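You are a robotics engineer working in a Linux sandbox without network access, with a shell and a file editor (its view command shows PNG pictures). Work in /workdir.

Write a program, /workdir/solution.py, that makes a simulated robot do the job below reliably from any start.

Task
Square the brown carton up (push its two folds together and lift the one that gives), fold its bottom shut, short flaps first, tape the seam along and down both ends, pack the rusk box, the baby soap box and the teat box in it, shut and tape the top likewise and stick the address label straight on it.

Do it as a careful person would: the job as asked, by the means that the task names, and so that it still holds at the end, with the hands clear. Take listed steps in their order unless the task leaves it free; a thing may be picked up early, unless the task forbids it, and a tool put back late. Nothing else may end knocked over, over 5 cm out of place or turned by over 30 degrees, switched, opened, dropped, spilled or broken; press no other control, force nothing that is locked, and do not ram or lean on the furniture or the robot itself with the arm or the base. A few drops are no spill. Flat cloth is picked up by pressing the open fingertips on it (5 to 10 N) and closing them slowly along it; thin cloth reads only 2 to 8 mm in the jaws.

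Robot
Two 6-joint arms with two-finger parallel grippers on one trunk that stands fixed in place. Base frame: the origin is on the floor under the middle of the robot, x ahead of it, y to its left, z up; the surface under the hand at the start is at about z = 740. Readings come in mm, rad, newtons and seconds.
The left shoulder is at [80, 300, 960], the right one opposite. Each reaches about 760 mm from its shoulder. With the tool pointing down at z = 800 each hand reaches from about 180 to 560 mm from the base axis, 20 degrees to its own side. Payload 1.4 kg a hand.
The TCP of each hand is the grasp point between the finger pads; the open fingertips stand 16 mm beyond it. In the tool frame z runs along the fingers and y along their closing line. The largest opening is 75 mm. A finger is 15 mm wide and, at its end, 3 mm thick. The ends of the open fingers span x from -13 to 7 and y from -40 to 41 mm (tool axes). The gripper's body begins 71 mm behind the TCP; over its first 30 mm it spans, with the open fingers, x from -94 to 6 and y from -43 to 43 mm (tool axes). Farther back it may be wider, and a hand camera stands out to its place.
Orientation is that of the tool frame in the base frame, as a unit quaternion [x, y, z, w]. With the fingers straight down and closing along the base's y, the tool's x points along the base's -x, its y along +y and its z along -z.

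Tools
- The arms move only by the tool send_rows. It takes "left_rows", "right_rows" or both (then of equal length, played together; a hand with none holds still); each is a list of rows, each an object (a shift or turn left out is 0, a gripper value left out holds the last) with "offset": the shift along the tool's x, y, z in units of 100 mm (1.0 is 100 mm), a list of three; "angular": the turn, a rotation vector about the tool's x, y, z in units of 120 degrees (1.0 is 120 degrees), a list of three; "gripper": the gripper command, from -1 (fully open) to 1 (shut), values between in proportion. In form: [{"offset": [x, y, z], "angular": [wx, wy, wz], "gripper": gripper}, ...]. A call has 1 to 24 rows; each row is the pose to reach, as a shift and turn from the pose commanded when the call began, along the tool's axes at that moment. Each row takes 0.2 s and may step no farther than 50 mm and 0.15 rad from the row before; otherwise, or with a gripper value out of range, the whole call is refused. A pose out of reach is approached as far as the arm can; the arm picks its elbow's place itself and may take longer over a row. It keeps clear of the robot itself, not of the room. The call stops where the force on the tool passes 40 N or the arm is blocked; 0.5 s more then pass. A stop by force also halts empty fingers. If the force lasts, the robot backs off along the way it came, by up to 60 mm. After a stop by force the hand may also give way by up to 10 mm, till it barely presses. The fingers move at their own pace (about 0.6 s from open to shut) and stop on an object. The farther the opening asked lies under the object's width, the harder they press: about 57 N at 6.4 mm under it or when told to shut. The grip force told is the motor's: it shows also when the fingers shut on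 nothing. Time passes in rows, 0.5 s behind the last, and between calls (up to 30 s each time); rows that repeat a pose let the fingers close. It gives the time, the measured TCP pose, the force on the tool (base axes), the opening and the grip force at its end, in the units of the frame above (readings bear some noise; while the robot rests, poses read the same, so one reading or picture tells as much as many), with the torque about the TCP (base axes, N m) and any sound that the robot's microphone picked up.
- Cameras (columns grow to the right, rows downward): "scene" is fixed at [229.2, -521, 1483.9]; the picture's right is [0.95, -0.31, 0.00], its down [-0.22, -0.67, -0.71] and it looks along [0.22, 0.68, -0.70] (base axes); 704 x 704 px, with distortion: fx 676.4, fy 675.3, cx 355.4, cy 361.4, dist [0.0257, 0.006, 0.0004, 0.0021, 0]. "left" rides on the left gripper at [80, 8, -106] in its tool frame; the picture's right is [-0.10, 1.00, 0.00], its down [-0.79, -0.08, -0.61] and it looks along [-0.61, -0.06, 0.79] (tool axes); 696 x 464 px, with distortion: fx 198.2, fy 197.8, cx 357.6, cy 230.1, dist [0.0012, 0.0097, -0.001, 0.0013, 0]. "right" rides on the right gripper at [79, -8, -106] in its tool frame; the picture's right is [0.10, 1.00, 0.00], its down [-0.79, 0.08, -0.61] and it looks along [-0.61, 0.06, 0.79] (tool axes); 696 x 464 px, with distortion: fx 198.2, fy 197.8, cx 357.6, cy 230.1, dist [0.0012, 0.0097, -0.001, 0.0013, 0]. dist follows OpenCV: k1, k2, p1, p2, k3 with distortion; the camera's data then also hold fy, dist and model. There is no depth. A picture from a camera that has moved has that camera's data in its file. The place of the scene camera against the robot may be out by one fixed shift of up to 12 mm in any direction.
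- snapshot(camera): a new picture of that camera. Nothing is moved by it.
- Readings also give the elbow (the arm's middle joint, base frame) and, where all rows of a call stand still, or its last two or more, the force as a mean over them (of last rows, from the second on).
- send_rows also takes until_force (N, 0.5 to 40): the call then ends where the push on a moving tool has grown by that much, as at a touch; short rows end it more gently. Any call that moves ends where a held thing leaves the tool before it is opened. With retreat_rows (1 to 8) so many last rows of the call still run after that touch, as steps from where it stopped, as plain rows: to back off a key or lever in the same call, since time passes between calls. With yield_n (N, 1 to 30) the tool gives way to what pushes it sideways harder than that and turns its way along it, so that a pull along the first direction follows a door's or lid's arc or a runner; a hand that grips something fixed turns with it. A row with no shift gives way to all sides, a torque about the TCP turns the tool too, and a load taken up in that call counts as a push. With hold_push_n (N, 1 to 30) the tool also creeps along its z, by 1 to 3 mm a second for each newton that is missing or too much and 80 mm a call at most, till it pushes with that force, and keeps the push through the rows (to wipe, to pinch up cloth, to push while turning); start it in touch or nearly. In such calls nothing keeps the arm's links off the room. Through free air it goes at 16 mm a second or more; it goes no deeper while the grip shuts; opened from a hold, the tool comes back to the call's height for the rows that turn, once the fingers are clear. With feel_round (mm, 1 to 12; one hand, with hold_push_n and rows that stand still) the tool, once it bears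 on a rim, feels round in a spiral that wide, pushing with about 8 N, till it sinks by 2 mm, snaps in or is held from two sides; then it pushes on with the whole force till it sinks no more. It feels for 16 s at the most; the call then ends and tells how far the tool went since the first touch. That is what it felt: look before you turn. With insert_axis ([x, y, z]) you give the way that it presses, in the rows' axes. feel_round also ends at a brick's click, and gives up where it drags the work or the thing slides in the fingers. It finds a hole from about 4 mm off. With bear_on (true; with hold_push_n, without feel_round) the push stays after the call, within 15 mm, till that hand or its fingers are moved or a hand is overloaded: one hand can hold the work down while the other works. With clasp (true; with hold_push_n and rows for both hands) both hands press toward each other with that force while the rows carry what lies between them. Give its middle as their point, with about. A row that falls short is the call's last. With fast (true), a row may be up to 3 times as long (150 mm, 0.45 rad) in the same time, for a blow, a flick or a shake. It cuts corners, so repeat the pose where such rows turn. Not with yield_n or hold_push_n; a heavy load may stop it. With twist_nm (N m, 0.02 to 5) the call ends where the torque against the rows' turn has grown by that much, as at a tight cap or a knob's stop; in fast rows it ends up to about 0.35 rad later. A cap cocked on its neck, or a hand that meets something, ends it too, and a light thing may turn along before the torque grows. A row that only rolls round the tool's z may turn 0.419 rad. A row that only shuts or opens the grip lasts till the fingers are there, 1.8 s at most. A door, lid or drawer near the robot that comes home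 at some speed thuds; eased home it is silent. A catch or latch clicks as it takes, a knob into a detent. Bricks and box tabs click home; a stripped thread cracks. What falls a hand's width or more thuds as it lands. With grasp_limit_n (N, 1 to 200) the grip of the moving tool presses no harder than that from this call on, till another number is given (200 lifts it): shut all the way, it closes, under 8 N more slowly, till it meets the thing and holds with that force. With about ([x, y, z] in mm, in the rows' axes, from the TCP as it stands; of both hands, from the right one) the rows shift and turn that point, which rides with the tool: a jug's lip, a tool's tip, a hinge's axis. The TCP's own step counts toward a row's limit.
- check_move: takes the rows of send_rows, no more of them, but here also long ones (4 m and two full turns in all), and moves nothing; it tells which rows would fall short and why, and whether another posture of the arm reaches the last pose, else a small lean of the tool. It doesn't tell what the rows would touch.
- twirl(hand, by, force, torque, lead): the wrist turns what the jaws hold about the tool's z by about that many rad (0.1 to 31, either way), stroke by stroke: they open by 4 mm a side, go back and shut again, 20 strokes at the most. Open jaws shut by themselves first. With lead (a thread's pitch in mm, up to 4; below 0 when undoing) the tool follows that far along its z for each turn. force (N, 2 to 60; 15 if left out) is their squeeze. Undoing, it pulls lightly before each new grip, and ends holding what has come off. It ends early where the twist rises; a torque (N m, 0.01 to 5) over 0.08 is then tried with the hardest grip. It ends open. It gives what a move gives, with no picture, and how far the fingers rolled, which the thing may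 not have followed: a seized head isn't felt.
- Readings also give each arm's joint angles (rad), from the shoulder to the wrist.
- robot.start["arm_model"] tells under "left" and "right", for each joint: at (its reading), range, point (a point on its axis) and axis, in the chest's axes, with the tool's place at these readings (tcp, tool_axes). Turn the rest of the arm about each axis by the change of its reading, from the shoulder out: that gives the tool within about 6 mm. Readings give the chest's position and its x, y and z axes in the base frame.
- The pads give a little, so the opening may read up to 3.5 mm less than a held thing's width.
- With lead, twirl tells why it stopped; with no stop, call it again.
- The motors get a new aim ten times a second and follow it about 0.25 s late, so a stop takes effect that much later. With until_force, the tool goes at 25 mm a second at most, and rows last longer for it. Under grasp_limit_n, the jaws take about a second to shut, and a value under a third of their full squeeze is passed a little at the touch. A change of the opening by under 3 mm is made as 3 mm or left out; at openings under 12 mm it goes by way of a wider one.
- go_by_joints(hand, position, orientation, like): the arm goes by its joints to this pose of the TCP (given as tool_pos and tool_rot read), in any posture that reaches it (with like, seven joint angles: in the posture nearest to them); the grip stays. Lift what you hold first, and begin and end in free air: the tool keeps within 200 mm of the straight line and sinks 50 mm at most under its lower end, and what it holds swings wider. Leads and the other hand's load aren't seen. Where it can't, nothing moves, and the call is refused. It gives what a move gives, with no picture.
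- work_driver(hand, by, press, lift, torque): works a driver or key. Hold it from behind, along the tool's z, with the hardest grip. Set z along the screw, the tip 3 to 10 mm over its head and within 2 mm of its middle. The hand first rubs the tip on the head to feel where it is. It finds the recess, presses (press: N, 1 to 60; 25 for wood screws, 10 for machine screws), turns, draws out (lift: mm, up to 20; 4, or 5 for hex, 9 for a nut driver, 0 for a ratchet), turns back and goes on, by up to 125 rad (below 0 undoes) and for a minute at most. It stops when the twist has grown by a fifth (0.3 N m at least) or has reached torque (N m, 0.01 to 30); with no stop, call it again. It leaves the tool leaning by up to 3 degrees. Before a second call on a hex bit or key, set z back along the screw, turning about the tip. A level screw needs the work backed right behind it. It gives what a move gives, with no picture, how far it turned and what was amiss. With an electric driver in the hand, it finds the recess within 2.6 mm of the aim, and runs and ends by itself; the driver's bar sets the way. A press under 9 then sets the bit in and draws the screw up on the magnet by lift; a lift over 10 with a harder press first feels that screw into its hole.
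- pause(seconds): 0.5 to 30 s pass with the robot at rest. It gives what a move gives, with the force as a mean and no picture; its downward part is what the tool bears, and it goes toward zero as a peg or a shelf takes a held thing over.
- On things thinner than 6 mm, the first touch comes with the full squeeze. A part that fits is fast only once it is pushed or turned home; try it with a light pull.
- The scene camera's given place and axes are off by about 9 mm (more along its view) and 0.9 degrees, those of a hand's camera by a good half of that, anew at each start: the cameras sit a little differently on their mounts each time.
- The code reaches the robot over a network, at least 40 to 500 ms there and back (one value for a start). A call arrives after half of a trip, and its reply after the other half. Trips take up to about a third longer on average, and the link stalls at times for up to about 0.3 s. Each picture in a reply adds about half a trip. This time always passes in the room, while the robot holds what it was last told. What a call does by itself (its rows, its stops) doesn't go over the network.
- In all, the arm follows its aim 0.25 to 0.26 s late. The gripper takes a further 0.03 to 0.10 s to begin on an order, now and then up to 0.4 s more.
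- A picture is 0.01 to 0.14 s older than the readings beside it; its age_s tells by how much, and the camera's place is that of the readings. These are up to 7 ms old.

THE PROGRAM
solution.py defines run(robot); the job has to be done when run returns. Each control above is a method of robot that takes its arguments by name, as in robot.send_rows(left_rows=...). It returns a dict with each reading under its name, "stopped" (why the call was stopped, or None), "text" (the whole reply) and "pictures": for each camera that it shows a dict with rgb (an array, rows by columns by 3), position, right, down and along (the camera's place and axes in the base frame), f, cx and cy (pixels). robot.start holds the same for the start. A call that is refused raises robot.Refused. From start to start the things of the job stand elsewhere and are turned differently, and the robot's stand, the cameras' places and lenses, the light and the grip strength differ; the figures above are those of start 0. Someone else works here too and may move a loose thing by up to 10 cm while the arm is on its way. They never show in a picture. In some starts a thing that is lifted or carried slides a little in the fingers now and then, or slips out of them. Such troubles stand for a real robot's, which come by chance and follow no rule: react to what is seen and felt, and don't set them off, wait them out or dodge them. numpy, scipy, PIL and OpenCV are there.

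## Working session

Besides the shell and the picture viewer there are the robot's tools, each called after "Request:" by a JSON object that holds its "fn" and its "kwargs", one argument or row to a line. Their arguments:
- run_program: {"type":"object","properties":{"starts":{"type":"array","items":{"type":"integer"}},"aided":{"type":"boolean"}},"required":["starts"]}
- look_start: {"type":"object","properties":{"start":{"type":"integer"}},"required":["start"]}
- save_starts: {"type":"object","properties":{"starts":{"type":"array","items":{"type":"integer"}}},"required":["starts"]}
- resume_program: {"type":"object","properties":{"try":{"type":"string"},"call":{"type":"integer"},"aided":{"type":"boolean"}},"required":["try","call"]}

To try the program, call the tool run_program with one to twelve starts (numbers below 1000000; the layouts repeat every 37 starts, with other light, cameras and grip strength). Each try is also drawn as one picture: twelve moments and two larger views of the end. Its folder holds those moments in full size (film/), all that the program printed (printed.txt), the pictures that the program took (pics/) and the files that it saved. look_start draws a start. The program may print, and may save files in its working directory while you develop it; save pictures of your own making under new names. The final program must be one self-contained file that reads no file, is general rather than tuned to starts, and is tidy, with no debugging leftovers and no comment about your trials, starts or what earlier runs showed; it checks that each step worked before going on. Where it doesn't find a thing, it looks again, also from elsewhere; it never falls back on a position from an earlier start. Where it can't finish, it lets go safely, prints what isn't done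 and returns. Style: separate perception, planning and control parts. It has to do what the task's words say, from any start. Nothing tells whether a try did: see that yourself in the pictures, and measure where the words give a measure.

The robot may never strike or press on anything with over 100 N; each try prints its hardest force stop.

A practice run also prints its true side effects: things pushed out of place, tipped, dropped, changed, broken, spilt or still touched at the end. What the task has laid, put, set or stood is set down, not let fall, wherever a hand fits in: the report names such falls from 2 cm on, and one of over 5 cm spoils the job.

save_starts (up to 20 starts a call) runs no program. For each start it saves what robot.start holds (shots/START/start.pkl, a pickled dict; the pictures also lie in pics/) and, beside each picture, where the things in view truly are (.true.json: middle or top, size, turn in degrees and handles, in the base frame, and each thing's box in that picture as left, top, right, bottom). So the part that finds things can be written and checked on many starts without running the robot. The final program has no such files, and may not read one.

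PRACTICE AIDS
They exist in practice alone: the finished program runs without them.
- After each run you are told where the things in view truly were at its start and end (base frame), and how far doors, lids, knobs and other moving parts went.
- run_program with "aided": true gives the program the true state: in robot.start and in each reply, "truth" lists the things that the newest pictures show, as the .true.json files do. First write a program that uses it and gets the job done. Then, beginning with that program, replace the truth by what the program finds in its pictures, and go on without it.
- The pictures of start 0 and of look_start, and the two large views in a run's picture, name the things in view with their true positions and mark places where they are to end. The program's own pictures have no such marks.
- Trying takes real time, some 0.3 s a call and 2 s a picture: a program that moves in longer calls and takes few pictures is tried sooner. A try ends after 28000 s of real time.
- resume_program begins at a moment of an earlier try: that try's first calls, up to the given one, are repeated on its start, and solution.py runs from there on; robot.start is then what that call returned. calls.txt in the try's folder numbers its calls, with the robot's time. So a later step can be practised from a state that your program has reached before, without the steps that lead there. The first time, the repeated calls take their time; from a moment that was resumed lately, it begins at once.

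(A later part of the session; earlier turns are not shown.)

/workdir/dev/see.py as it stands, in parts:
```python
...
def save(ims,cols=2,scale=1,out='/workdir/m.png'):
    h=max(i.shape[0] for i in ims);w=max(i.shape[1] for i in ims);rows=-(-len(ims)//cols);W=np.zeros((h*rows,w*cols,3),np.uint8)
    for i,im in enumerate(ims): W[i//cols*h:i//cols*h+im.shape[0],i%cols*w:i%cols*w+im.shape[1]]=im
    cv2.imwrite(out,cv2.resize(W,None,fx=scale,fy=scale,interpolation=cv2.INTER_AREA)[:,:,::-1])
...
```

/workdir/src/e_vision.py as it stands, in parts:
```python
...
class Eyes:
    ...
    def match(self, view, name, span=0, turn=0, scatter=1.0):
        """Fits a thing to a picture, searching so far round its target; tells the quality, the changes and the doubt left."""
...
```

Request:
{"fn": "run_program", "kwargs": {
  "starts": [934567,592018,712345],
  "aided": true
}}

```text
start 934567: the program ran to its end; ended at 705 s after 306 calls; force stops 0; side effects: none; picture: runs/117_start934567/film.png
truly, at the start (base frame, mm): brown carton middle [486.0, -45.0, 742.0], turned -90.0 degrees; rusk box middle [374.0, 173.0, 760.0], turned -95.0 degrees; brown carton inside top [441.0, -45.0, 818.0], turned -90.0 degrees; baby soap box middle [491.0, 170.0, 756.0], turned -90.0 degrees; teat box middle [464.0, 338.0, 760.0], turned -71.0 degrees; address label middle [620.0, 190.0, 815.0], turned -90.0 degrees; brown carton front bottom flap middle [397.0, -45.0, 742.0], turned to 0.0 degrees (shut 90.0, open 0.0); brown carton left bottom flap middle [401.0, -10.0, 748.0], turned to 0.0 degrees (shut 90.0, open 0.0); brown carton back bottom flap middle [397.0, -195.0, 751.0], turned to 0.0 degrees (shut 90.0, open 0.0); brown carton right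 bottom flap middle [401.0, -230.0, 744.0], turned to -0.0 degrees (shut 90.0, open 0.0); brown carton left wall middle [486.0, -10.0, 748.0], turned to 2.0 degrees (shut 90.0, open 0.0); brown carton back wall middle [486.0, -195.0, 751.0], turned to 178.0 degrees (shut 90.0, open 0.0); brown carton right wall middle [486.0, -230.0, 744.0], turned to 2.0 degrees (shut 90.0, open 0.0); brown carton left top flap middle [571.0, -10.0, 748.0], turned to 0.0 degrees (shut 90.0, open 0.0); brown carton front top flap middle [575.0, -45.0, 742.0], turned to 0.0 degrees (shut 90.0, open 0.0); brown carton back top flap middle [575.0, -195.0, 751.0], turned to 0.0 degrees (shut 90.0, open 0.0)
truly, at the end (base frame, mm): brown carton middle [360.0, -120.0, 792.0], turned -175.0 degrees; rusk box middle [371.0, -80.0, 767.0], turned 4.0 degrees; brown carton inside top [353.0, -43.0, 748.0], turned -175.0 degrees; baby soap box middle [491.0, 170.0, 756.0], turned -90.0 degrees; teat box middle [464.0, 338.0, 760.0], turned -71.0 degrees; address label middle [620.0, 190.0, 815.0], turned -90.0 degrees; brown carton front top flap middle [360.0, -119.0, 881.0], turned to 1.3 degrees (shut 90.0, open 0.0); brown carton back top flap middle [339.0, 32.0, 881.0], turned to 1.4 degrees (shut 90.0, open 0.0); brown carton right top flap middle [238.0, -54.0, 877.0], turned to 0.1 degrees (shut 90.0, open 0.0); brown carton left top flap middle [461.0, -33.0, 877.0], turned to -0.1 degrees (shut 90.0, open 0.0); blue tape gun middle [400.0, -440.0, 769.0], turned -95.0 degrees; brown carton back wall middle [339.0, 33.0, 792.0], turned to 92.6 degrees (shut 90.0, open 0.0); brown carton right wall middle [238.0, -54.0, 792.0], turned to 87.4 degrees (shut 90.0, open 0.0); brown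 carton left wall middle [461.0, -33.0, 792.0], turned to 87.4 degrees (shut 90.0, open 0.0); brown carton front bottom flap middle [356.0, -82.0, 742.0], turned to 90.2 degrees (shut 90.0, open 0.0); brown carton back bottom flap middle [343.0, -5.0, 742.0], turned to 90.2 degrees (shut 90.0, open 0.0)
truly, parts that move: brown carton front bottom flap turns from 90 (shut) to 0 (open) degrees: 0 at the start, -1.8 to 90.3 on the way, 90.2 at the end; brown carton left bottom flap turns from 90 (shut) to 0 (open) degrees: 0 at the start, -9.3 to 157.9 on the way, 89.9 at the end; brown carton back bottom flap turns from 90 (shut) to 0 (open) degrees: 0 at the start, -1.5 to 90.3 on the way, 90.2 at the end; brown carton right bottom flap turns from 90 (shut) to 0 (open) degrees: -0 at the start, -0 to 90 on the way, 89.9 at the end; brown carton left wall turns from 90 (shut) to 0 (open) degrees: 2 at the start, 2 to 135 on the way, 87.4 at the end; brown carton back wall turns from 90 (shut) to 0 (open) degrees: 178 at the start, 45 to 178 on the way, 92.6 at the end; brown carton right wall turns from 90 (shut) to 0 (open) degrees: 2 at the start, 2 to 135 on the way, 87.4 at the end; brown carton left top flap turns from 90 (shut) to 0 (open) degrees: 0 at the start, -0.1 to 0 on the way, -0.1 at the end

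start 592018: the program ran to its end; ended at 707 s after 349 calls; force stops 0; side effects: none; picture: runs/117_start592018/film.png
truly, at the start (base frame, mm): brown carton middle [312.0, -163.0, 742.0], turned -135.0 degrees; rusk box middle [396.0, 64.0, 760.0], turned -121.0 degrees; brown carton inside top [280.0, -132.0, 818.0], turned -135.0 degrees; baby soap box middle [467.0, -15.0, 756.0], turned -135.0 degrees; teat box middle [553.0, 100.0, 760.0], turned 162.0 degrees; address label middle [573.0, -92.0, 815.0], turned -135.0 degrees; brown carton front top flap middle [375.0, -226.0, 742.0], turned to 0.0 degrees (shut 90.0, open 0.0); brown carton left top flap middle [397.0, -199.0, 748.0], turned to 0.0 degrees (shut 90.0, open 0.0); brown carton back top flap middle [269.0, -332.0, 751.0], turned to 0.0 degrees (shut 90.0, open 0.0); brown carton back wall middle [206.0, -269.0, 751.0], turned to 178.0 degrees (shut 90.0, open 0.0); brown carton left wall middle [337.0, -139.0, 748.0], turned to 2.0 degrees (shut 90.0, open 0.0); cooktop dial middle [480.0, 593.0, 887.0], turned to 210.0 degrees (shut 210.0, open 0.0); brown carton front bottom flap middle [249.0, -101.0, 742.0], turned to 0.0 degrees (shut 90.0, open 0.0); brown carton left bottom flap middle [277.0, -79.0, 748.0], turned to 0.0 degrees (shut 90.0, open 0.0); brown carton back bottom flap middle [143.0, -207.0, 751.0], turned to 0.0 degrees (shut 90.0, open 0.0); carton leaflet middle [492.0, -481.0, 873.0], turned -134.0 degrees
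truly, at the end (base frame, mm): brown carton middle [354.0, -119.0, 792.0], turned -176.0 degrees; rusk box middle [370.0, -79.0, 767.0], turned -176.0 degrees; brown carton inside top [348.0, -43.0, 748.0], turned -176.0 degrees; baby soap box middle [482.0, 214.0, 756.0], turned -126.0 degrees; teat box middle [553.0, 100.0, 760.0], turned 162.0 degrees; address label middle [573.0, -92.0, 815.0], turned -135.0 degrees; brown carton front top flap middle [354.0, -119.0, 881.0], turned to 0.6 degrees (shut 90.0, open 0.0); brown carton back top flap middle [340.0, 34.0, 881.0], turned to 0.4 degrees (shut 90.0, open 0.0); brown carton right top flap middle [235.0, -51.0, 877.0], turned to 0.0 degrees (shut 90.0, open 0.0); brown carton left top flap middle [458.0, -34.0, 877.0], turned to 0.0 degrees (shut 90.0, open 0.0); carton leaflet middle [492.0, -481.0, 873.0], turned -134.0 degrees; brown carton back wall middle [340.0, 34.0, 792.0], turned to 91.0 degrees (shut 90.0, open 0.0); brown carton right wall middle [235.0, -51.0, 792.0], turned to 89.0 degrees (shut 90.0, open 0.0); brown carton left wall middle [458.0, -34.0, 792.0], turned to 89.0 degrees (shut 90.0, open 0.0); blue tape gun middle [257.0, -438.0, 769.0], turned -130.0 degrees; brown carton front bottom flap middle [351.0, -81.0, 742.0], turned to 90.2 degrees (shut 90.0, open 0.0)
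truly, parts that move: brown carton front top flap turns from 90 (shut) to 0 (open) degrees: 0 at the start, -0.4 to 1.9 on the way, 0.6 at the end; brown carton left top flap turns from 90 (shut) to 0 (open) degrees: 0 at the start, 0 to 0 on the way, 0 at the end; brown carton back top flap turns from 90 (shut) to 0 (open) degrees: 0 at the start, -0.2 to 1.8 on the way, 0.4 at the end; brown carton back wall turns from 90 (shut) to 0 (open) degrees: 178 at the start, 45 to 178 on the way, 91 at the end; brown carton left wall turns from 90 (shut) to 0 (open) degrees: 2 at the start, 2 to 135 on the way, 89 at the end; cooktop dial turns from 210 (shut) to 0 (open) degrees: 210 at the start, 210 to 210 on the way, 210 at the end; brown carton front bottom flap turns from 90 (shut) to 0 (open) degrees: 0 at the start, -1.8 to 90.3 on the way, 90.2 at the end; brown carton left bottom flap turns from 90 (shut) to 0 (open) degrees: 0 at the start, -9.4 to 159.5 on the way, 89.9 at the end

start 712345: the program ran to its end; ended at 597 s after 294 calls; force stops 0; side effects: none; picture: runs/117_start712345/film.png
truly, at the start (base frame, mm): brown carton middle [486.0, -45.0, 742.0], turned -90.0 degrees; rusk box middle [374.0, 173.0, 760.0], turned -95.0 degrees; brown carton inside top [441.0, -45.0, 818.0], turned -90.0 degrees; baby soap box middle [491.0, 170.0, 756.0], turned -90.0 degrees; teat box middle [464.0, 339.0, 760.0], turned -71.0 degrees; address label middle [620.0, 190.0, 815.0], turned -90.0 degrees; brown carton front bottom flap middle [397.0, -45.0, 742.0], turned to 0.0 degrees (shut 90.0, open 0.0); brown carton left bottom flap middle [401.0, -10.0, 748.0], turned to 0.0 degrees (shut 90.0, open 0.0); brown carton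 back bottom flap middle [397.0, -195.0, 751.0], turned to 0.0 degrees (shut 90.0, open 0.0); brown carton right bottom flap middle [401.0, -230.0, 744.0], turned to -0.0 degrees (shut 90.0, open 0.0); brown carton left wall middle [486.0, -10.0, 748.0], turned to 2.0 degrees (shut 90.0, open 0.0); brown carton back wall middle [486.0, -195.0, 751.0], turned to 178.0 degrees (shut 90.0, open 0.0); label feeder middle [646.0, 190.0, 777.0], turned -90.0 degrees; brown carton right wall middle [486.0, -230.0, 744.0], turned to 2.0 degrees (shut 90.0, open 0.0); brown carton left top flap middle [571.0, -10.0, 748.0], turned to 0.0 degrees (shut 90.0, open 0.0); brown carton front top flap middle [575.0, -45.0, 742.0], turned to 0.0 degrees (shut 90.0, open 0.0)
truly, at the end (base frame, mm): brown carton middle [354.0, -121.0, 792.0], turned -175.0 degrees; rusk box middle [365.0, -78.0, 767.0], turned 3.0 degrees; brown carton inside top [347.0, -45.0, 748.0], turned -175.0 degrees; baby soap box middle [491.0, 170.0, 756.0], turned -90.0 degrees; teat box middle [464.0, 339.0, 760.0], turned -71.0 degrees; address label middle [620.0, 190.0, 815.0], turned -90.0 degrees; brown carton back top flap middle [334.0, 30.0, 881.0], turned to 1.3 degrees (shut 90.0, open 0.0); brown carton front top flap middle [354.0, -120.0, 881.0], turned to 1.3 degrees (shut 90.0, open 0.0); brown carton right top flap middle [233.0, -55.0, 877.0], turned to -0.0 degrees (shut 90.0, open 0.0); brown carton left top flap middle [455.0, -34.0, 877.0], turned to 0.0 degrees (shut 90.0, open 0.0); blue tape gun middle [399.0, -443.0, 769.0], turned -96.0 degrees; brown carton back wall middle [334.0, 31.0, 792.0], turned to 92.5 degrees (shut 90.0, open 0.0); brown carton right wall middle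 [233.0, -55.0, 792.0], turned to 87.5 degrees (shut 90.0, open 0.0); brown carton left wall middle [455.0, -34.0, 792.0], turned to 87.5 degrees (shut 90.0, open 0.0); brown carton back bottom flap middle [337.0, -7.0, 742.0], turned to 90.2 degrees (shut 90.0, open 0.0); brown carton front bottom flap middle [351.0, -83.0, 742.0], turned to 90.2 degrees (shut 90.0, open 0.0)
truly, parts that move: brown carton front bottom flap turns from 90 (shut) to 0 (open) degrees: 0 at the start, -1.1 to 90.3 on the way, 90.2 at the end; brown carton left bottom flap turns from 90 (shut) to 0 (open) degrees: 0 at the start, -8.9 to 160.6 on the way, 89.9 at the end; brown carton back bottom flap turns from 90 (shut) to 0 (open) degrees: 0 at the start, -1.4 to 90.3 on the way, 90.2 at the end; brown carton right bottom flap turns from 90 (shut) to 0 (open) degrees: -0 at the start, -0.7 to 98 on the way, 89.9 at the end; brown carton left wall turns from 90 (shut) to 0 (open) degrees: 2 at the start, 2 to 135 on the way, 87.5 at the end; brown carton back wall turns from 90 (shut) to 0 (open) degrees: 178 at the start, 45 to 178 on the way, 92.5 at the end; brown carton right wall turns from 90 (shut) to 0 (open) degrees: 2 at the start, 2 to 135 on the way, 87.5 at the end; brown carton left top flap turns from 90 (shut) to 0 (open) degrees: 0 at the start, 0 to 0 on the way, 0 at the end
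```

```bash
cd /workdir; cp dev/final_v3.py solution.py; sed -n '/== make room/,/== square/p' runs/117_start934567/log.txt | cut -c1-105 | head -70; for s in 592018 712345; do echo $s; grep -B5 TROUBLE runs/117_start$s/log.txt | cut -c1-260; done
```

```text
== make room: call 42 t 128
@45 square_up r cart [37,37,20,9,36,25,15,8,13,13] [-4,-2,0]~1 [88,0,0,0,0]
table 738.5271251905249
[147] 0 L[-1,0,2]F[0,-1] Re[-1,-17,81]F[0,0] w2 t0 [5,3,3] -89.0
table 735.9332599656937
[163] 2 L[-1,3,6]F[-7,-10] Re[-6,16,9]F[12,-1] w2 t0 [6,9,11] -90.0
[166] 20 L[-1,-6,6]F[-7,-10] Re[-4,5,2]F[13,1] w17 t0 [7,0,11] -90.0
[168] 36 L[-1,-6,6]F[-7,-10] Re[-4,2,1]F[12,-1] w33 t0 [7,0,11] -90.0
[171] 70.0 L[-1,-6,6]F[-7,-9] Re[-3,1,3]F[8,-11] w70 t0 [7,-1,11] -90.0
[173] 86  Re[-3,7,3]F[3,-17] w89 t1 [7,-2,12] -90.0
[179] 100  Re[-3,8,3]F[-2,-11] w104 t0 [7,-2,11] -90.0
[183] 138  Re[-2,-16,-2]F[5,-12] w135 t0 [7,2,11] -90.0
[188] 90  Re[2,-2,-6]F[0,1] w85 t0 [8,13,11] -91.0
[190] 90  Re[0,-25,49]F[0,1] w81 t0 [8,13,11] -91.0
@68 square_up l cart [22,12,22,12] [-5,1,-5]~2 [9,1,0,0,-1]
== square the carton up: call 68 t 196
592018
712345
```

```bash
cd /workdir; sed -n '45,70p' runs/116_start934567/calls.txt | awk '{printf "%s:%s:%s ", $1,$2,substr($4,1,4)}'; echo; sed -n '45,69p' runs/117_start934567/calls.txt | awk '{printf "%s:%s:%s ", $1,$2,substr($4,1,4)}'; echo; python3 - <<'E'
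from PIL import Image; import glob,re
F=sorted(glob.glob('runs/116_start934567/film/*.png'))[6:]
W=Image.new('RGB',(1140,640))
for k,f in enumerate(F): W.paste(Image.open(f).crop((130,40,510,360)),((k%3)*380,(k//3)*320))
W.save('m.png')
out=[]
for f in sorted(glob.glob('runs/*/log.txt')):
    if int(f.split('/')[1][:3])<94: continue
    L=open(f).read().split('\n')
    for i,l in enumerate(L):
        if re.match(r'\[\d+\] 138 ',l):
            g=lambda s:re.search(r'Re\[-?\d+,(.*?)\].* w(\d+) t\S+ (?:\[-?\d+,(-?\d+),(-?\d+))?',s)
            a,b=g(L[i-1]),g(l); out.append(f"z{a[4]} {a[1]} w{a[2]}>{b[1]} w{b[2]} y{a[3]}>{b[3]}")
print(' | '.join(out))
E
```

```text
45:138.2:snap 46:141.1:send 47:142.3:send 48:145.6:send 49:146.9:send 50:149.6:send 51:152.5:send 52:154.0:send 53:158.6:send 54:160.0:send 55:161.4:send 56:162.6:send 57:163.8:send 58:166.4:send 59:169.3:send 60:171.5:send 61:174.9:send 62:176.9:send 63:180.7:send 64:182.9:send 65:186.9:send 66:191.9:send 67:194.0:send 68:196.0:send 69:199.2:send 70:199.7:snap 
45:137.6:snap 46:140.2:send 47:141.4:send 48:144.6:send 49:147.0:send 50:150.0:send 51:151.5:send 52:156.1:send 53:157.5:send 54:158.8:send 55:160.1:send 56:162.8:send 57:165.6:send 58:167.8:send 59:171.4:send 60:173.3:send 61:177.1:send 62:179.3:send 63:183.3:send 64:188.3:send 65:190.3:send 66:192.3:send 67:195.5:send 68:195.9:snap 69:202.8:send 
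z8 10,4 w104>-16,-1 w135 y-1>3 | z10 9,3 w104>-17,-1 w135 y-2>-1 | z10 9,4 w103>-15,-1 w135 y0>2 | z5 9,3 w104>-15,-4 w135 y-1>4 | z7 8,2 w104>-12,9 w135 y-1>-10 | z5 6,1 w101>-15,-4 w135 y2>-1 | z8 10,2 w105>-16,0 w135 y0>1 | z6 9,2 w105>-17,-2 w135 y-3>-1 | z8 10,4 w104>-16,-2 w135 y-1>3 | z8 10,4 w104>-12,2 w135 y0>2 | z10 9,4 w104>-15,1 w135 y-1>1 | z8 9,3 w104>-13,2 w135 y-3>-1 | z10 8,4 w103>-14,0 w135 y-1>1 | z6 9,2 w104>-17,-1 w135 y0>2 | z6 7,2 w104>-17,1 w135 y-1>-4 | z5 8,1 w104>-17,-2 w135 y-4>-2 | z6 9,3 w104>-15,0 w135 y-1>1 | z2 4,1 w100>-7,5 w135 y5>-5 | z2 5,0 w99>-14,-4 w135 y6>0 | z6 5,1 w103>-16,-5 w135 y0>5 | zNone 10,1 w105>-17,-3 w135 yNone>None | z6 9,2 w104>-15,-1 w135 y0>2 | z6 9,2 w104>-11,0 w135 y-2>1 | z6 8,3 w103>-10,-1 w135 y-2>7 | zNone 7,3 w104>-15,0 w135 yNone>None | z9 10,3 w104>-10,1 w135 y-1>5 | z8 8,3 w104>-15,1 w135 y-1>0 | z12 9,1 w105>-15,-2 w135 y-2>3 | z7 8,3 w103>-15,-1 w135 y-1>0 | z5 9,2 w104>-17,-2 w135 y-1>1 | z5 9,2 w104>-16,-3 w135 y-2>1 | z11 11,4 w105>-6,8 w135 y-1>-3 | z6 8,2 w104>-16,-5 w135 y-2>4 | z8 9,4 w104>-7,9 w135 y-2>-4 | z13 10,3 w106>-9,10 w135 y-1>-4 | z9 10,4 w104>-17,0 w135 y-1>0 | z9 7,2 w104>-14,-2 w135 y-1>4 | z9 8,2 w104>-17,-4 w135 y-1>3 | z6 9,4 w104>-10,3 w135 y-2>4 | z11 9,4 w104>-15,-2 w135 y-1>5 | z7 10,4 w104>-15,0 w135 y-1>-1 | zNone 9,4 w104>-8,9 w135 yNone>None | z7 9,2 w105>-13,9 w135 y-2>-11 | z7 9,3 w104>-11,0 w135 y-3>3 | z9 10,5 w104>-11,-1 w135 y-1>7 | z5 8,3 w105>-17,0 w135 y-2>-1 | z11 8,3 w104>-16,-2 w135 y-2>2
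```

View /workdir/m.png

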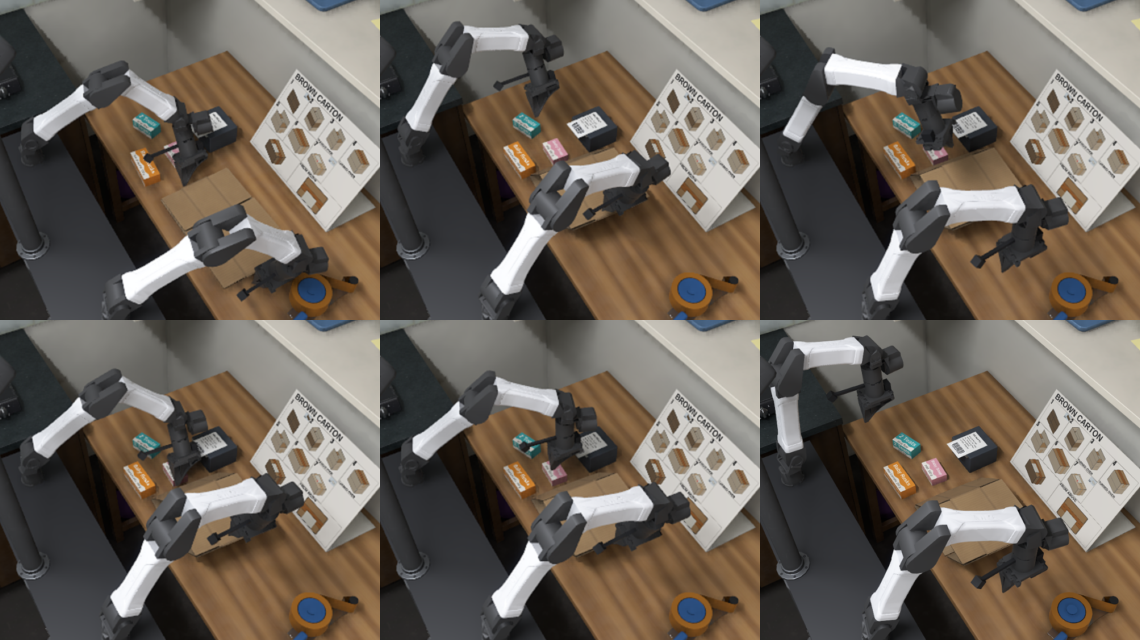

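```bash
cd /workdir && cmp solution.py dev/final_v3.py && echo same && wc solution.py && python3 -m py_compile solution.py && echo compiles; grep -nE "open\(|pickle|truth|imwrite|\.save\(|np\.load|TODO|DEBUG|debug" solution.py | head -20; grep -niE "#.*(trial|start [0-9]|run [0-9]|earlier run)" solution.py | head; ls dev src 2>/dev/null
```

```text
same
  2276  13689 111242 solution.py
compiles
1534:        if not self.can_open(self.flat):
1548:    def can_open(self, F):
1638:    def in_the_open(self, name):
1812:            return layout.can_open(F) and min(layout.opening_margins(F)) > 0
1819:        if not layout.can_open(footing(self.room.carton)):
2118:            goal, point = layout.in_the_open(name)
dev:
__pycache__
bot.py
build.sh
cq.py
dry.py
dry2.py
final.py
final_v1.py
final_v2.py
final_v3.py
gq.py
grips.py
harness.py
inject.py
keyviews.py
kin.py
lab.py
last.sh
lay.py
lib.py
logs.sh
lq.py
mont.py
plan.py
see.py
sq.py
steps.py
sub.py
top.py
tq.py
track.py
vis.py
world.py

src:
a_geometry.py
b_arm.py
c_room.py
d_control.py
e_vision.py
f_poses.py
f_zlayout.py
g_job.py
h_run.py
```

```bash
cd /workdir && ls runs | tail -15; ls runs/116_start934567; cat runs/116_start934567/printed.txt
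```

```text
114_start407033
115_start407033
116_start45678
116_start481033
116_start518015
116_start555001
116_start592018
116_start629026
116_start666033
116_start712345
116_start823456
116_start934567
117_start592018
117_start712345
117_start934567
calls.txt
film
film.png
pics
printed.txt
solution.py
Trying to square the carton up: the carton is not to be seen
Trying to square the carton up: the fold slipped from the fingers
Trying to square the carton up: stopped in row 12 (left hand): the force on the tool passed its limit at 40 N (the readings are from after the stop); the commanded pose is now the measured one
Trying to square the carton up: the fold slipped from the fingers
Not done: square the carton up, stand it on its top, fetch the tape gun, fold the bottom, tape the bottom, turn the carton over, pack the rusk box, pack the baby soap box, pack the teat box, fold the top, tape the top, take the label, stick the label on, put the tape gun back
```

View /workdir/runs/116_start934567/film.png

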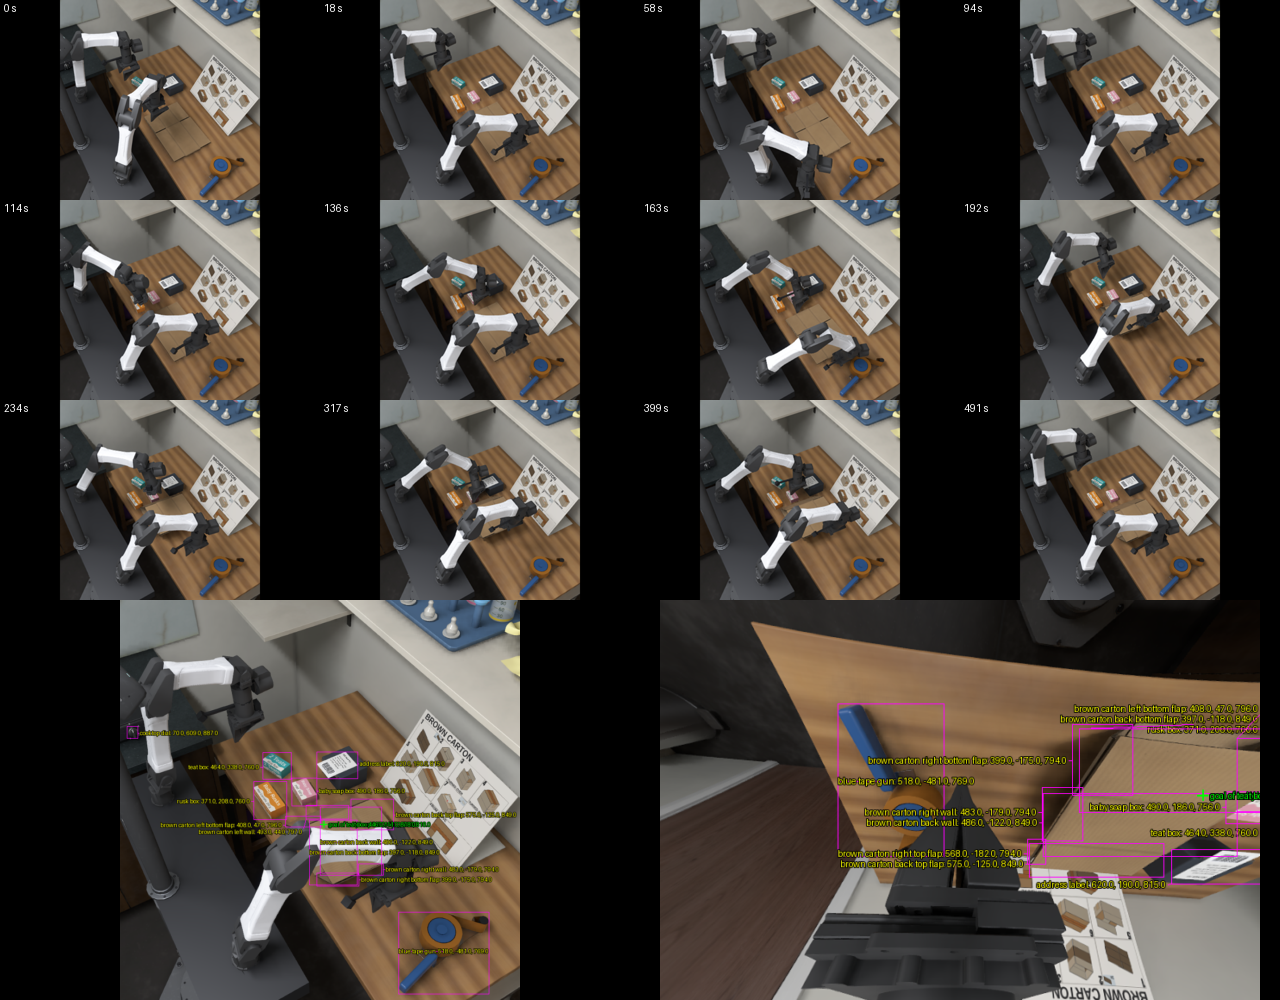

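```bash
cd /workdir && sed -n 1,230p src/g_job.py
```

```text
# ---------------------------------------------------- the steps of the job

class Job:
    def __init__(self, robot):
        self.room = Room()
        self.arms = Arms(robot, self.room)
        self.eyes = Eyes(self.arms)
        self.layout, self.is_retry = None, False

    def approach(self, hand, name, standoff, jaws, spread=LOOSE):
        """Takes a hand near a thing and looks again from there, since the thing may have been moved meanwhile."""
        for _ in range(3):
            before = self.eyes.pose_of(name)
            self.arms.travel(hand, standoff(), jaws)
            if near(before, self.eyes.find(name, hand, spread, here=True), 15, 0.15):
                self.arms.travel(hand, standoff(), jaws)
                return
        raise Trouble(f"the {name} does not stay in its place")

    def reach_for(self, hand, name, grip, back, jaws, spread=LOOSE):
        """Brings a hand along its fingers to the pose grip() at a thing; where the thing is gone by then, it begins anew."""
        last = np.eye(4)
        for _ in range(3):
            self.approach(hand, name, lambda: eased(hand, backed(grip(), back)), jaws, spread)
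            standoff, T = self.arms.aim[hand], grip()
            self.arms.line(hand, T, step=12)
            if near(last, T, 8, 0.08) or self.eyes.is_in_place(name, hand, spread):
                return T
            self.arms.line(hand, standoff, step=12)
            last = T
        raise Trouble(f"the {name} does not stay in its place")

    def shut_on(self, hand, what, width, tolerance, force=200):
        self.arms.grip(hand, 0, grasp_limit_n=force)
        if not DRY and abs(self.arms.opening[hand] - width) > tolerance:
            raise Trouble(f"the jaws did not get the {what}")

    def take_gun(self, grip):
        """Grips the tape gun; close to the robot's stand the hand leans away from it, and the gun rights itself in the jaws."""
        def leaning_grip():
            poses = [self.eyes.pose_of("gun") @ pose(grip[:3, 3], rot(X, roll) @ grip[:3, :3]) for roll in range(0, 22, 3)]
            return max(poses, key=lambda T: min(self.layout.room_by_stand(T), 17))

        T = self.reach_for(RIGHT, "gun", leaning_grip, 82, GUN_JAWS)
        self.shut_on(RIGHT, "tape gun", 22, 4 + 26 * abs(T[2, 1]))
        log('gun roll', round(T[2, 1], 2), self.arms.opening[RIGHT])
        self.arms.take_up(RIGHT, "gun", grip)

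    def let_go(self, hand, place):
        held = self.arms.held.pop(hand)
        self.room.place(held.name, place)
        self.arms.grip(hand, max(self.arms.opening[hand] + 8, GUN_JAWS))

    def set_down(self, hand, place):
        arms, name, T = self.arms, self.arms.held[hand].name, eased(hand, place @ self.arms.held[hand].grip)
        arms.travel(hand, eased(hand, raised(T, 55)), step=25, turn=0.12)
        arms.lower(hand, T)
        self.let_go(hand, place)
        arms.line(hand, eased(hand, backed(arms.aim[hand], 80)), step=15)
        if not near(self.eyes.find(name, hand, here=True), place, 25, 0.25):
            raise Trouble(f"the {name} does not lie where it was put")

    def back_off(self):
        """Takes the hands clear of the work and puts back what they carry, or notes where it fell."""
        arms = self.arms
        for hand in HANDS[::-1]:
            if hand in arms.held and arms.opening[hand] < arms.held[hand].width - 6:
                lost = arms.held.pop(hand)
                self.room.lay_out(lost.name, shadow(arms.read[hand] @ inv(lost.grip)))
            with suppress(Trouble):
                arms.withdraw(hand)
        for hand in sorted(HANDS[::-1], key=arms.held.__contains__) * 2:
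            with suppress(Trouble):
                if hand in arms.held and arms.held[hand].name != "label":
                    self.set_down(hand, arms.held[hand].origin)
                arms.park(hand)

    def attempt(self, what, step):
        """Does a step, beginning it anew after a trouble; tells whether it was done."""
        for count in range(4):
            self.is_retry = count > 0
            try:
                step()
                return True
            except Trouble as trouble:
                print(f"Trying to {what}: {trouble}")
                trouble_note(self, trouble)
                self.back_off()
        return False

    def raise_fold(self, F, angles, effort=1.0):
        """Leads the right fold along its arc; tells how far the fingertips lag behind, in the axes of F."""
        arms, way = self.arms, [fold_lift(F, deg) for deg in angles]
        arms.line(RIGHT, [arms.leaning(RIGHT, T, [(effort * fold_load(F, deg), tip_of(T))]) for deg, T in zip(angles, way)], step=7)
        fold_note(self, F, angles[-1])
        return (tip_of(way[-1]) - tip_of(arms.read[RIGHT])) @ F[:3, :3] * (not DRY)

    def open_folds(self, F):
        """Pushes the folds together and lifts the right one till the layers part; tells where the carton proved to be."""
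        arms, height = self.arms, -5
        F = raised(F, arms.feel_down(RIGHT, fold_lift(F, 0, 14, -1)) * (not DRY) + 1)
        log('table', F[2, 3])
        for effort in np.linspace(1.2, 1.4, 9):
            G = raised(F, height)
            arms.settle(RIGHT, fold_lift(G, 2, 10))
            lag = self.raise_fold(G, (2,), effort)[1]
            if lag > -26:
                G = G @ pose(-Y * (lag + 7))
                lag = self.raise_fold(G, (2, 10, 20), effort)[1]
                if lag > -22:
                    lag = self.raise_fold(G, (28, 36), effort)[1]
                if -15 < lag < 3:
                    return G
                arms.line(RIGHT, [fold_lift(G, deg) for deg in (20, 10, 4)], step=8)
            arms.line(RIGHT, fold_lift(G, 2, 14), step=8)
            # Fingertips set too low lift both layers and are held back; set too high, they run on over the fold.
            height += 2.7 if lag > 0 else -2
        raise Trouble("the carton does not open")

    def bar_left_fold(self, F):
        """Sets the left fingertips against the fold, first nudging the flat carton away from the feeder; tells its place."""
        arms = self.arms
        arms.travel(LEFT, eased(LEFT, fold_stop(F, 10, 50, 0)), jaws=0)
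        F = raised(F, arms.feel_down(LEFT, fold_stop(F, 10, 0, 0)) * (not DRY))
        log('table', F[2, 3])
        arms.line(LEFT, [fold_stop(F, 10, 2, 0), fold_stop(F, -max(self.feeder_overlap(), 8), 2, 0)], step=6)
        F = F @ pose(Y * (F[:3, 1] @ (tip_of(arms.read[LEFT]) - tip_of(fold_stop(F, 0, 0, 0)))))
        fold_note(self, F, 0)
        stop = fold_stop(F, 3, 0)
        arms.line(LEFT, [fold_stop(F, 5, 8, 0), fold_stop(F, 4, 10), raised(stop, -2)], step=6)
        arms.line(LEFT, arms.leaning(LEFT, stop, [(F[:3, :3] @ (0, -8, -11), tip_of(stop))]), step=6)
        return raised(F, TABLE - F[2, 3])

    def feeder_overlap(self):
        """How far the flat carton has to go from the feeder for the left hand to lean between them."""
        aside = app(inv(footing(self.room.carton)), self.room.things["feeder"][0][:3, 3])[1]
        return np.clip(92 + HALF_LENGTH + FEEDER[1] / 2 - aside, 0, 27) * (aside > HALF_LENGTH)

    def drag(self, name, goal, points, force):
        """Fingertips press on a thing, each hand's at its point, and take it over the table toward a goal."""
        arms, start, blocks, aims = self.arms, self.eyes.pose_of(name), self.room.blocks(but=(name, "table")), {}
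        way = [between(start, goal, f) for f in np.linspace(0, 1, 6)]
        touches = {hand: best_touch(hand, pad_touches(hand, goal, point), [raised(start, 35), *way], blocks, 20)
                   for hand, point in points.items()}
        for hand, T in touches.items():
            arms.travel(hand, eased(hand, raised(start @ T, 35)), jaws=0)
        for hand, T in touches.items():
            higher = arms.feel_down(hand, start @ T, step=3) * (not DRY)
            log('higher', hand, round(higher, 1))
            path = [raised(G @ T, higher) for G in way]
            pull = 0.45 * unit(tip_of(path[-1]) - tip_of(path[0]))
            aims[hand] = [arms.leaning(hand, U, [(force * (pull * (U is not path[0]) - Z), tip_of(U))]) for U in path]
        arms.lines(aims, step=8, turn=0.06)
        self.room.place(name, goal)
        note(self, "slid", "slid" + name[:3])
        arms.lines({hand: [arms.read[hand], eased(hand, raised(arms.read[hand], 50))] for hand in points}, step=10)

    def slide(self, name, goal, is_fine, points, force, spread=LOOSE):
        """Drags a thing toward a goal till it is seen in a place that is fine."""
        for _ in range(4):
            self.drag(name, goal, points, force)
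            self.arms.park(RIGHT)
            if is_fine(self.eyes.find(name, LEFT, spread)):
                return
        raise Trouble(f"the {name} does not slide into its place")

    def make_room(self):
        """Moves aside the boxes that lie where the carton is to go, and brings the carton to where it can be opened."""
        def has_room(C):
            F = C @ inv(lying_pose(np.eye(4), 2))
            log('open', ints(list(layout.opening_margins(F))))
            return layout.can_open(F) and min(layout.opening_margins(F)) > 0

        layout = self.layout
        for name in filter(layout.is_in_the_way, GOODS):
            self.arms.park(RIGHT)
            self.pick(name)
            self.set_down(LEFT, layout.aside(self.arms.held[LEFT]))
        if not layout.can_open(footing(self.room.carton)):
            self.arms.park(RIGHT)
            self.eyes.find("carton", LEFT)
            self.slide("carton", lying_pose(layout.flat, 2), has_room, FLAT_POINTS, 9)

    def square_up(self):
        """Opens the flat carton and bends it on beyond square, since it springs back."""
        arms, carton = self.arms, self.room.carton
        if carton.skew < 80:
            self.eyes.tell_apart([(lying_pose(shadow(footing(carton)), deg), 90 - deg) for deg in range(2, 83, 10)])
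        ajar = 88 - carton.skew
        arms.travel(LEFT, eased(LEFT, fold_stop(footing(carton), 10, 50, 0)), jaws=0)
        self.approach(RIGHT, "carton", lambda: fold_lift(footing(carton), ajar, 14 + self.feeder_overlap(), 80), 0)
        F = self.bar_left_fold(footing(carton))
        if ajar < 12:
            F, ajar = self.open_folds(F), 45
        else:
            arms.settle(RIGHT, fold_lift(F, ajar, 12))
        carton.pose, carton.skew = lying_pose(F, 50), 40.0
        self.raise_fold(F, np.linspace(ajar, 70, 5))
        if self.raise_fold(F, (78, 86))[2] > 9:
            raise Trouble("the fold slipped from the fingers")
        arms.line(LEFT, [fold_stop(F, 3, 8), fold_stop(F, 30, 70), eased(LEFT, fold_stop(F, 170, 170))], step=20)
        self.raise_fold(F, (93, 100))
        self.raise_fold(F, (112, 124, 138))
        self.raise_fold(F, (124, 112, 100, 90), 0.3)
        arms.line(RIGHT, fold_lift(F, 90, 25, 50), step=12)
        carton.pose, carton.skew = lying_pose(F, 82), 8.0
        fold_note(self, F, 90)
        arms.park(RIGHT)
        self.eyes.find("carton", LEFT, LYING)
        if abs(carton.skew) > 22:
            raise Trouble("the carton does not stay square")

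    def stand_on_top(self):
        """Lifts the lying carton by a bottom flap and stands it on its open top."""
        arms, carton = self.arms, self.room.carton
        if self.is_retry:
            self.eyes.tell_apart([(carton.pose, carton.skew), (self.layout.standing, carton.skew)])
            if carton.pose[2, 2] > 0.5:
                return
        self.reach_for(LEFT, "carton", lambda: roof_hook(carton.squared_about("far long"), 0), 45, 50, LYING)
        start, end = carton.squared_about("far long"), self.layout.standing
        arms.line(LEFT, [roof_hook(start, deg) for deg in (TIPPED / 2, TIPPED)], jaws=16, step=10)
        self.shut_on(LEFT, "flap", CARD, 2.3)
        arms.line(LEFT, [roof_pinch(C) for C in way_onto_top(start, end)], step=12, turn=0.08)
        carton.pose = end @ inv(start) @ carton.pose
        note(self, "down")
        arms.grip(LEFT, 40)
        arms.line(LEFT, backed(roof_pinch(end), 45), step=12)
        note(self, "stood")
```

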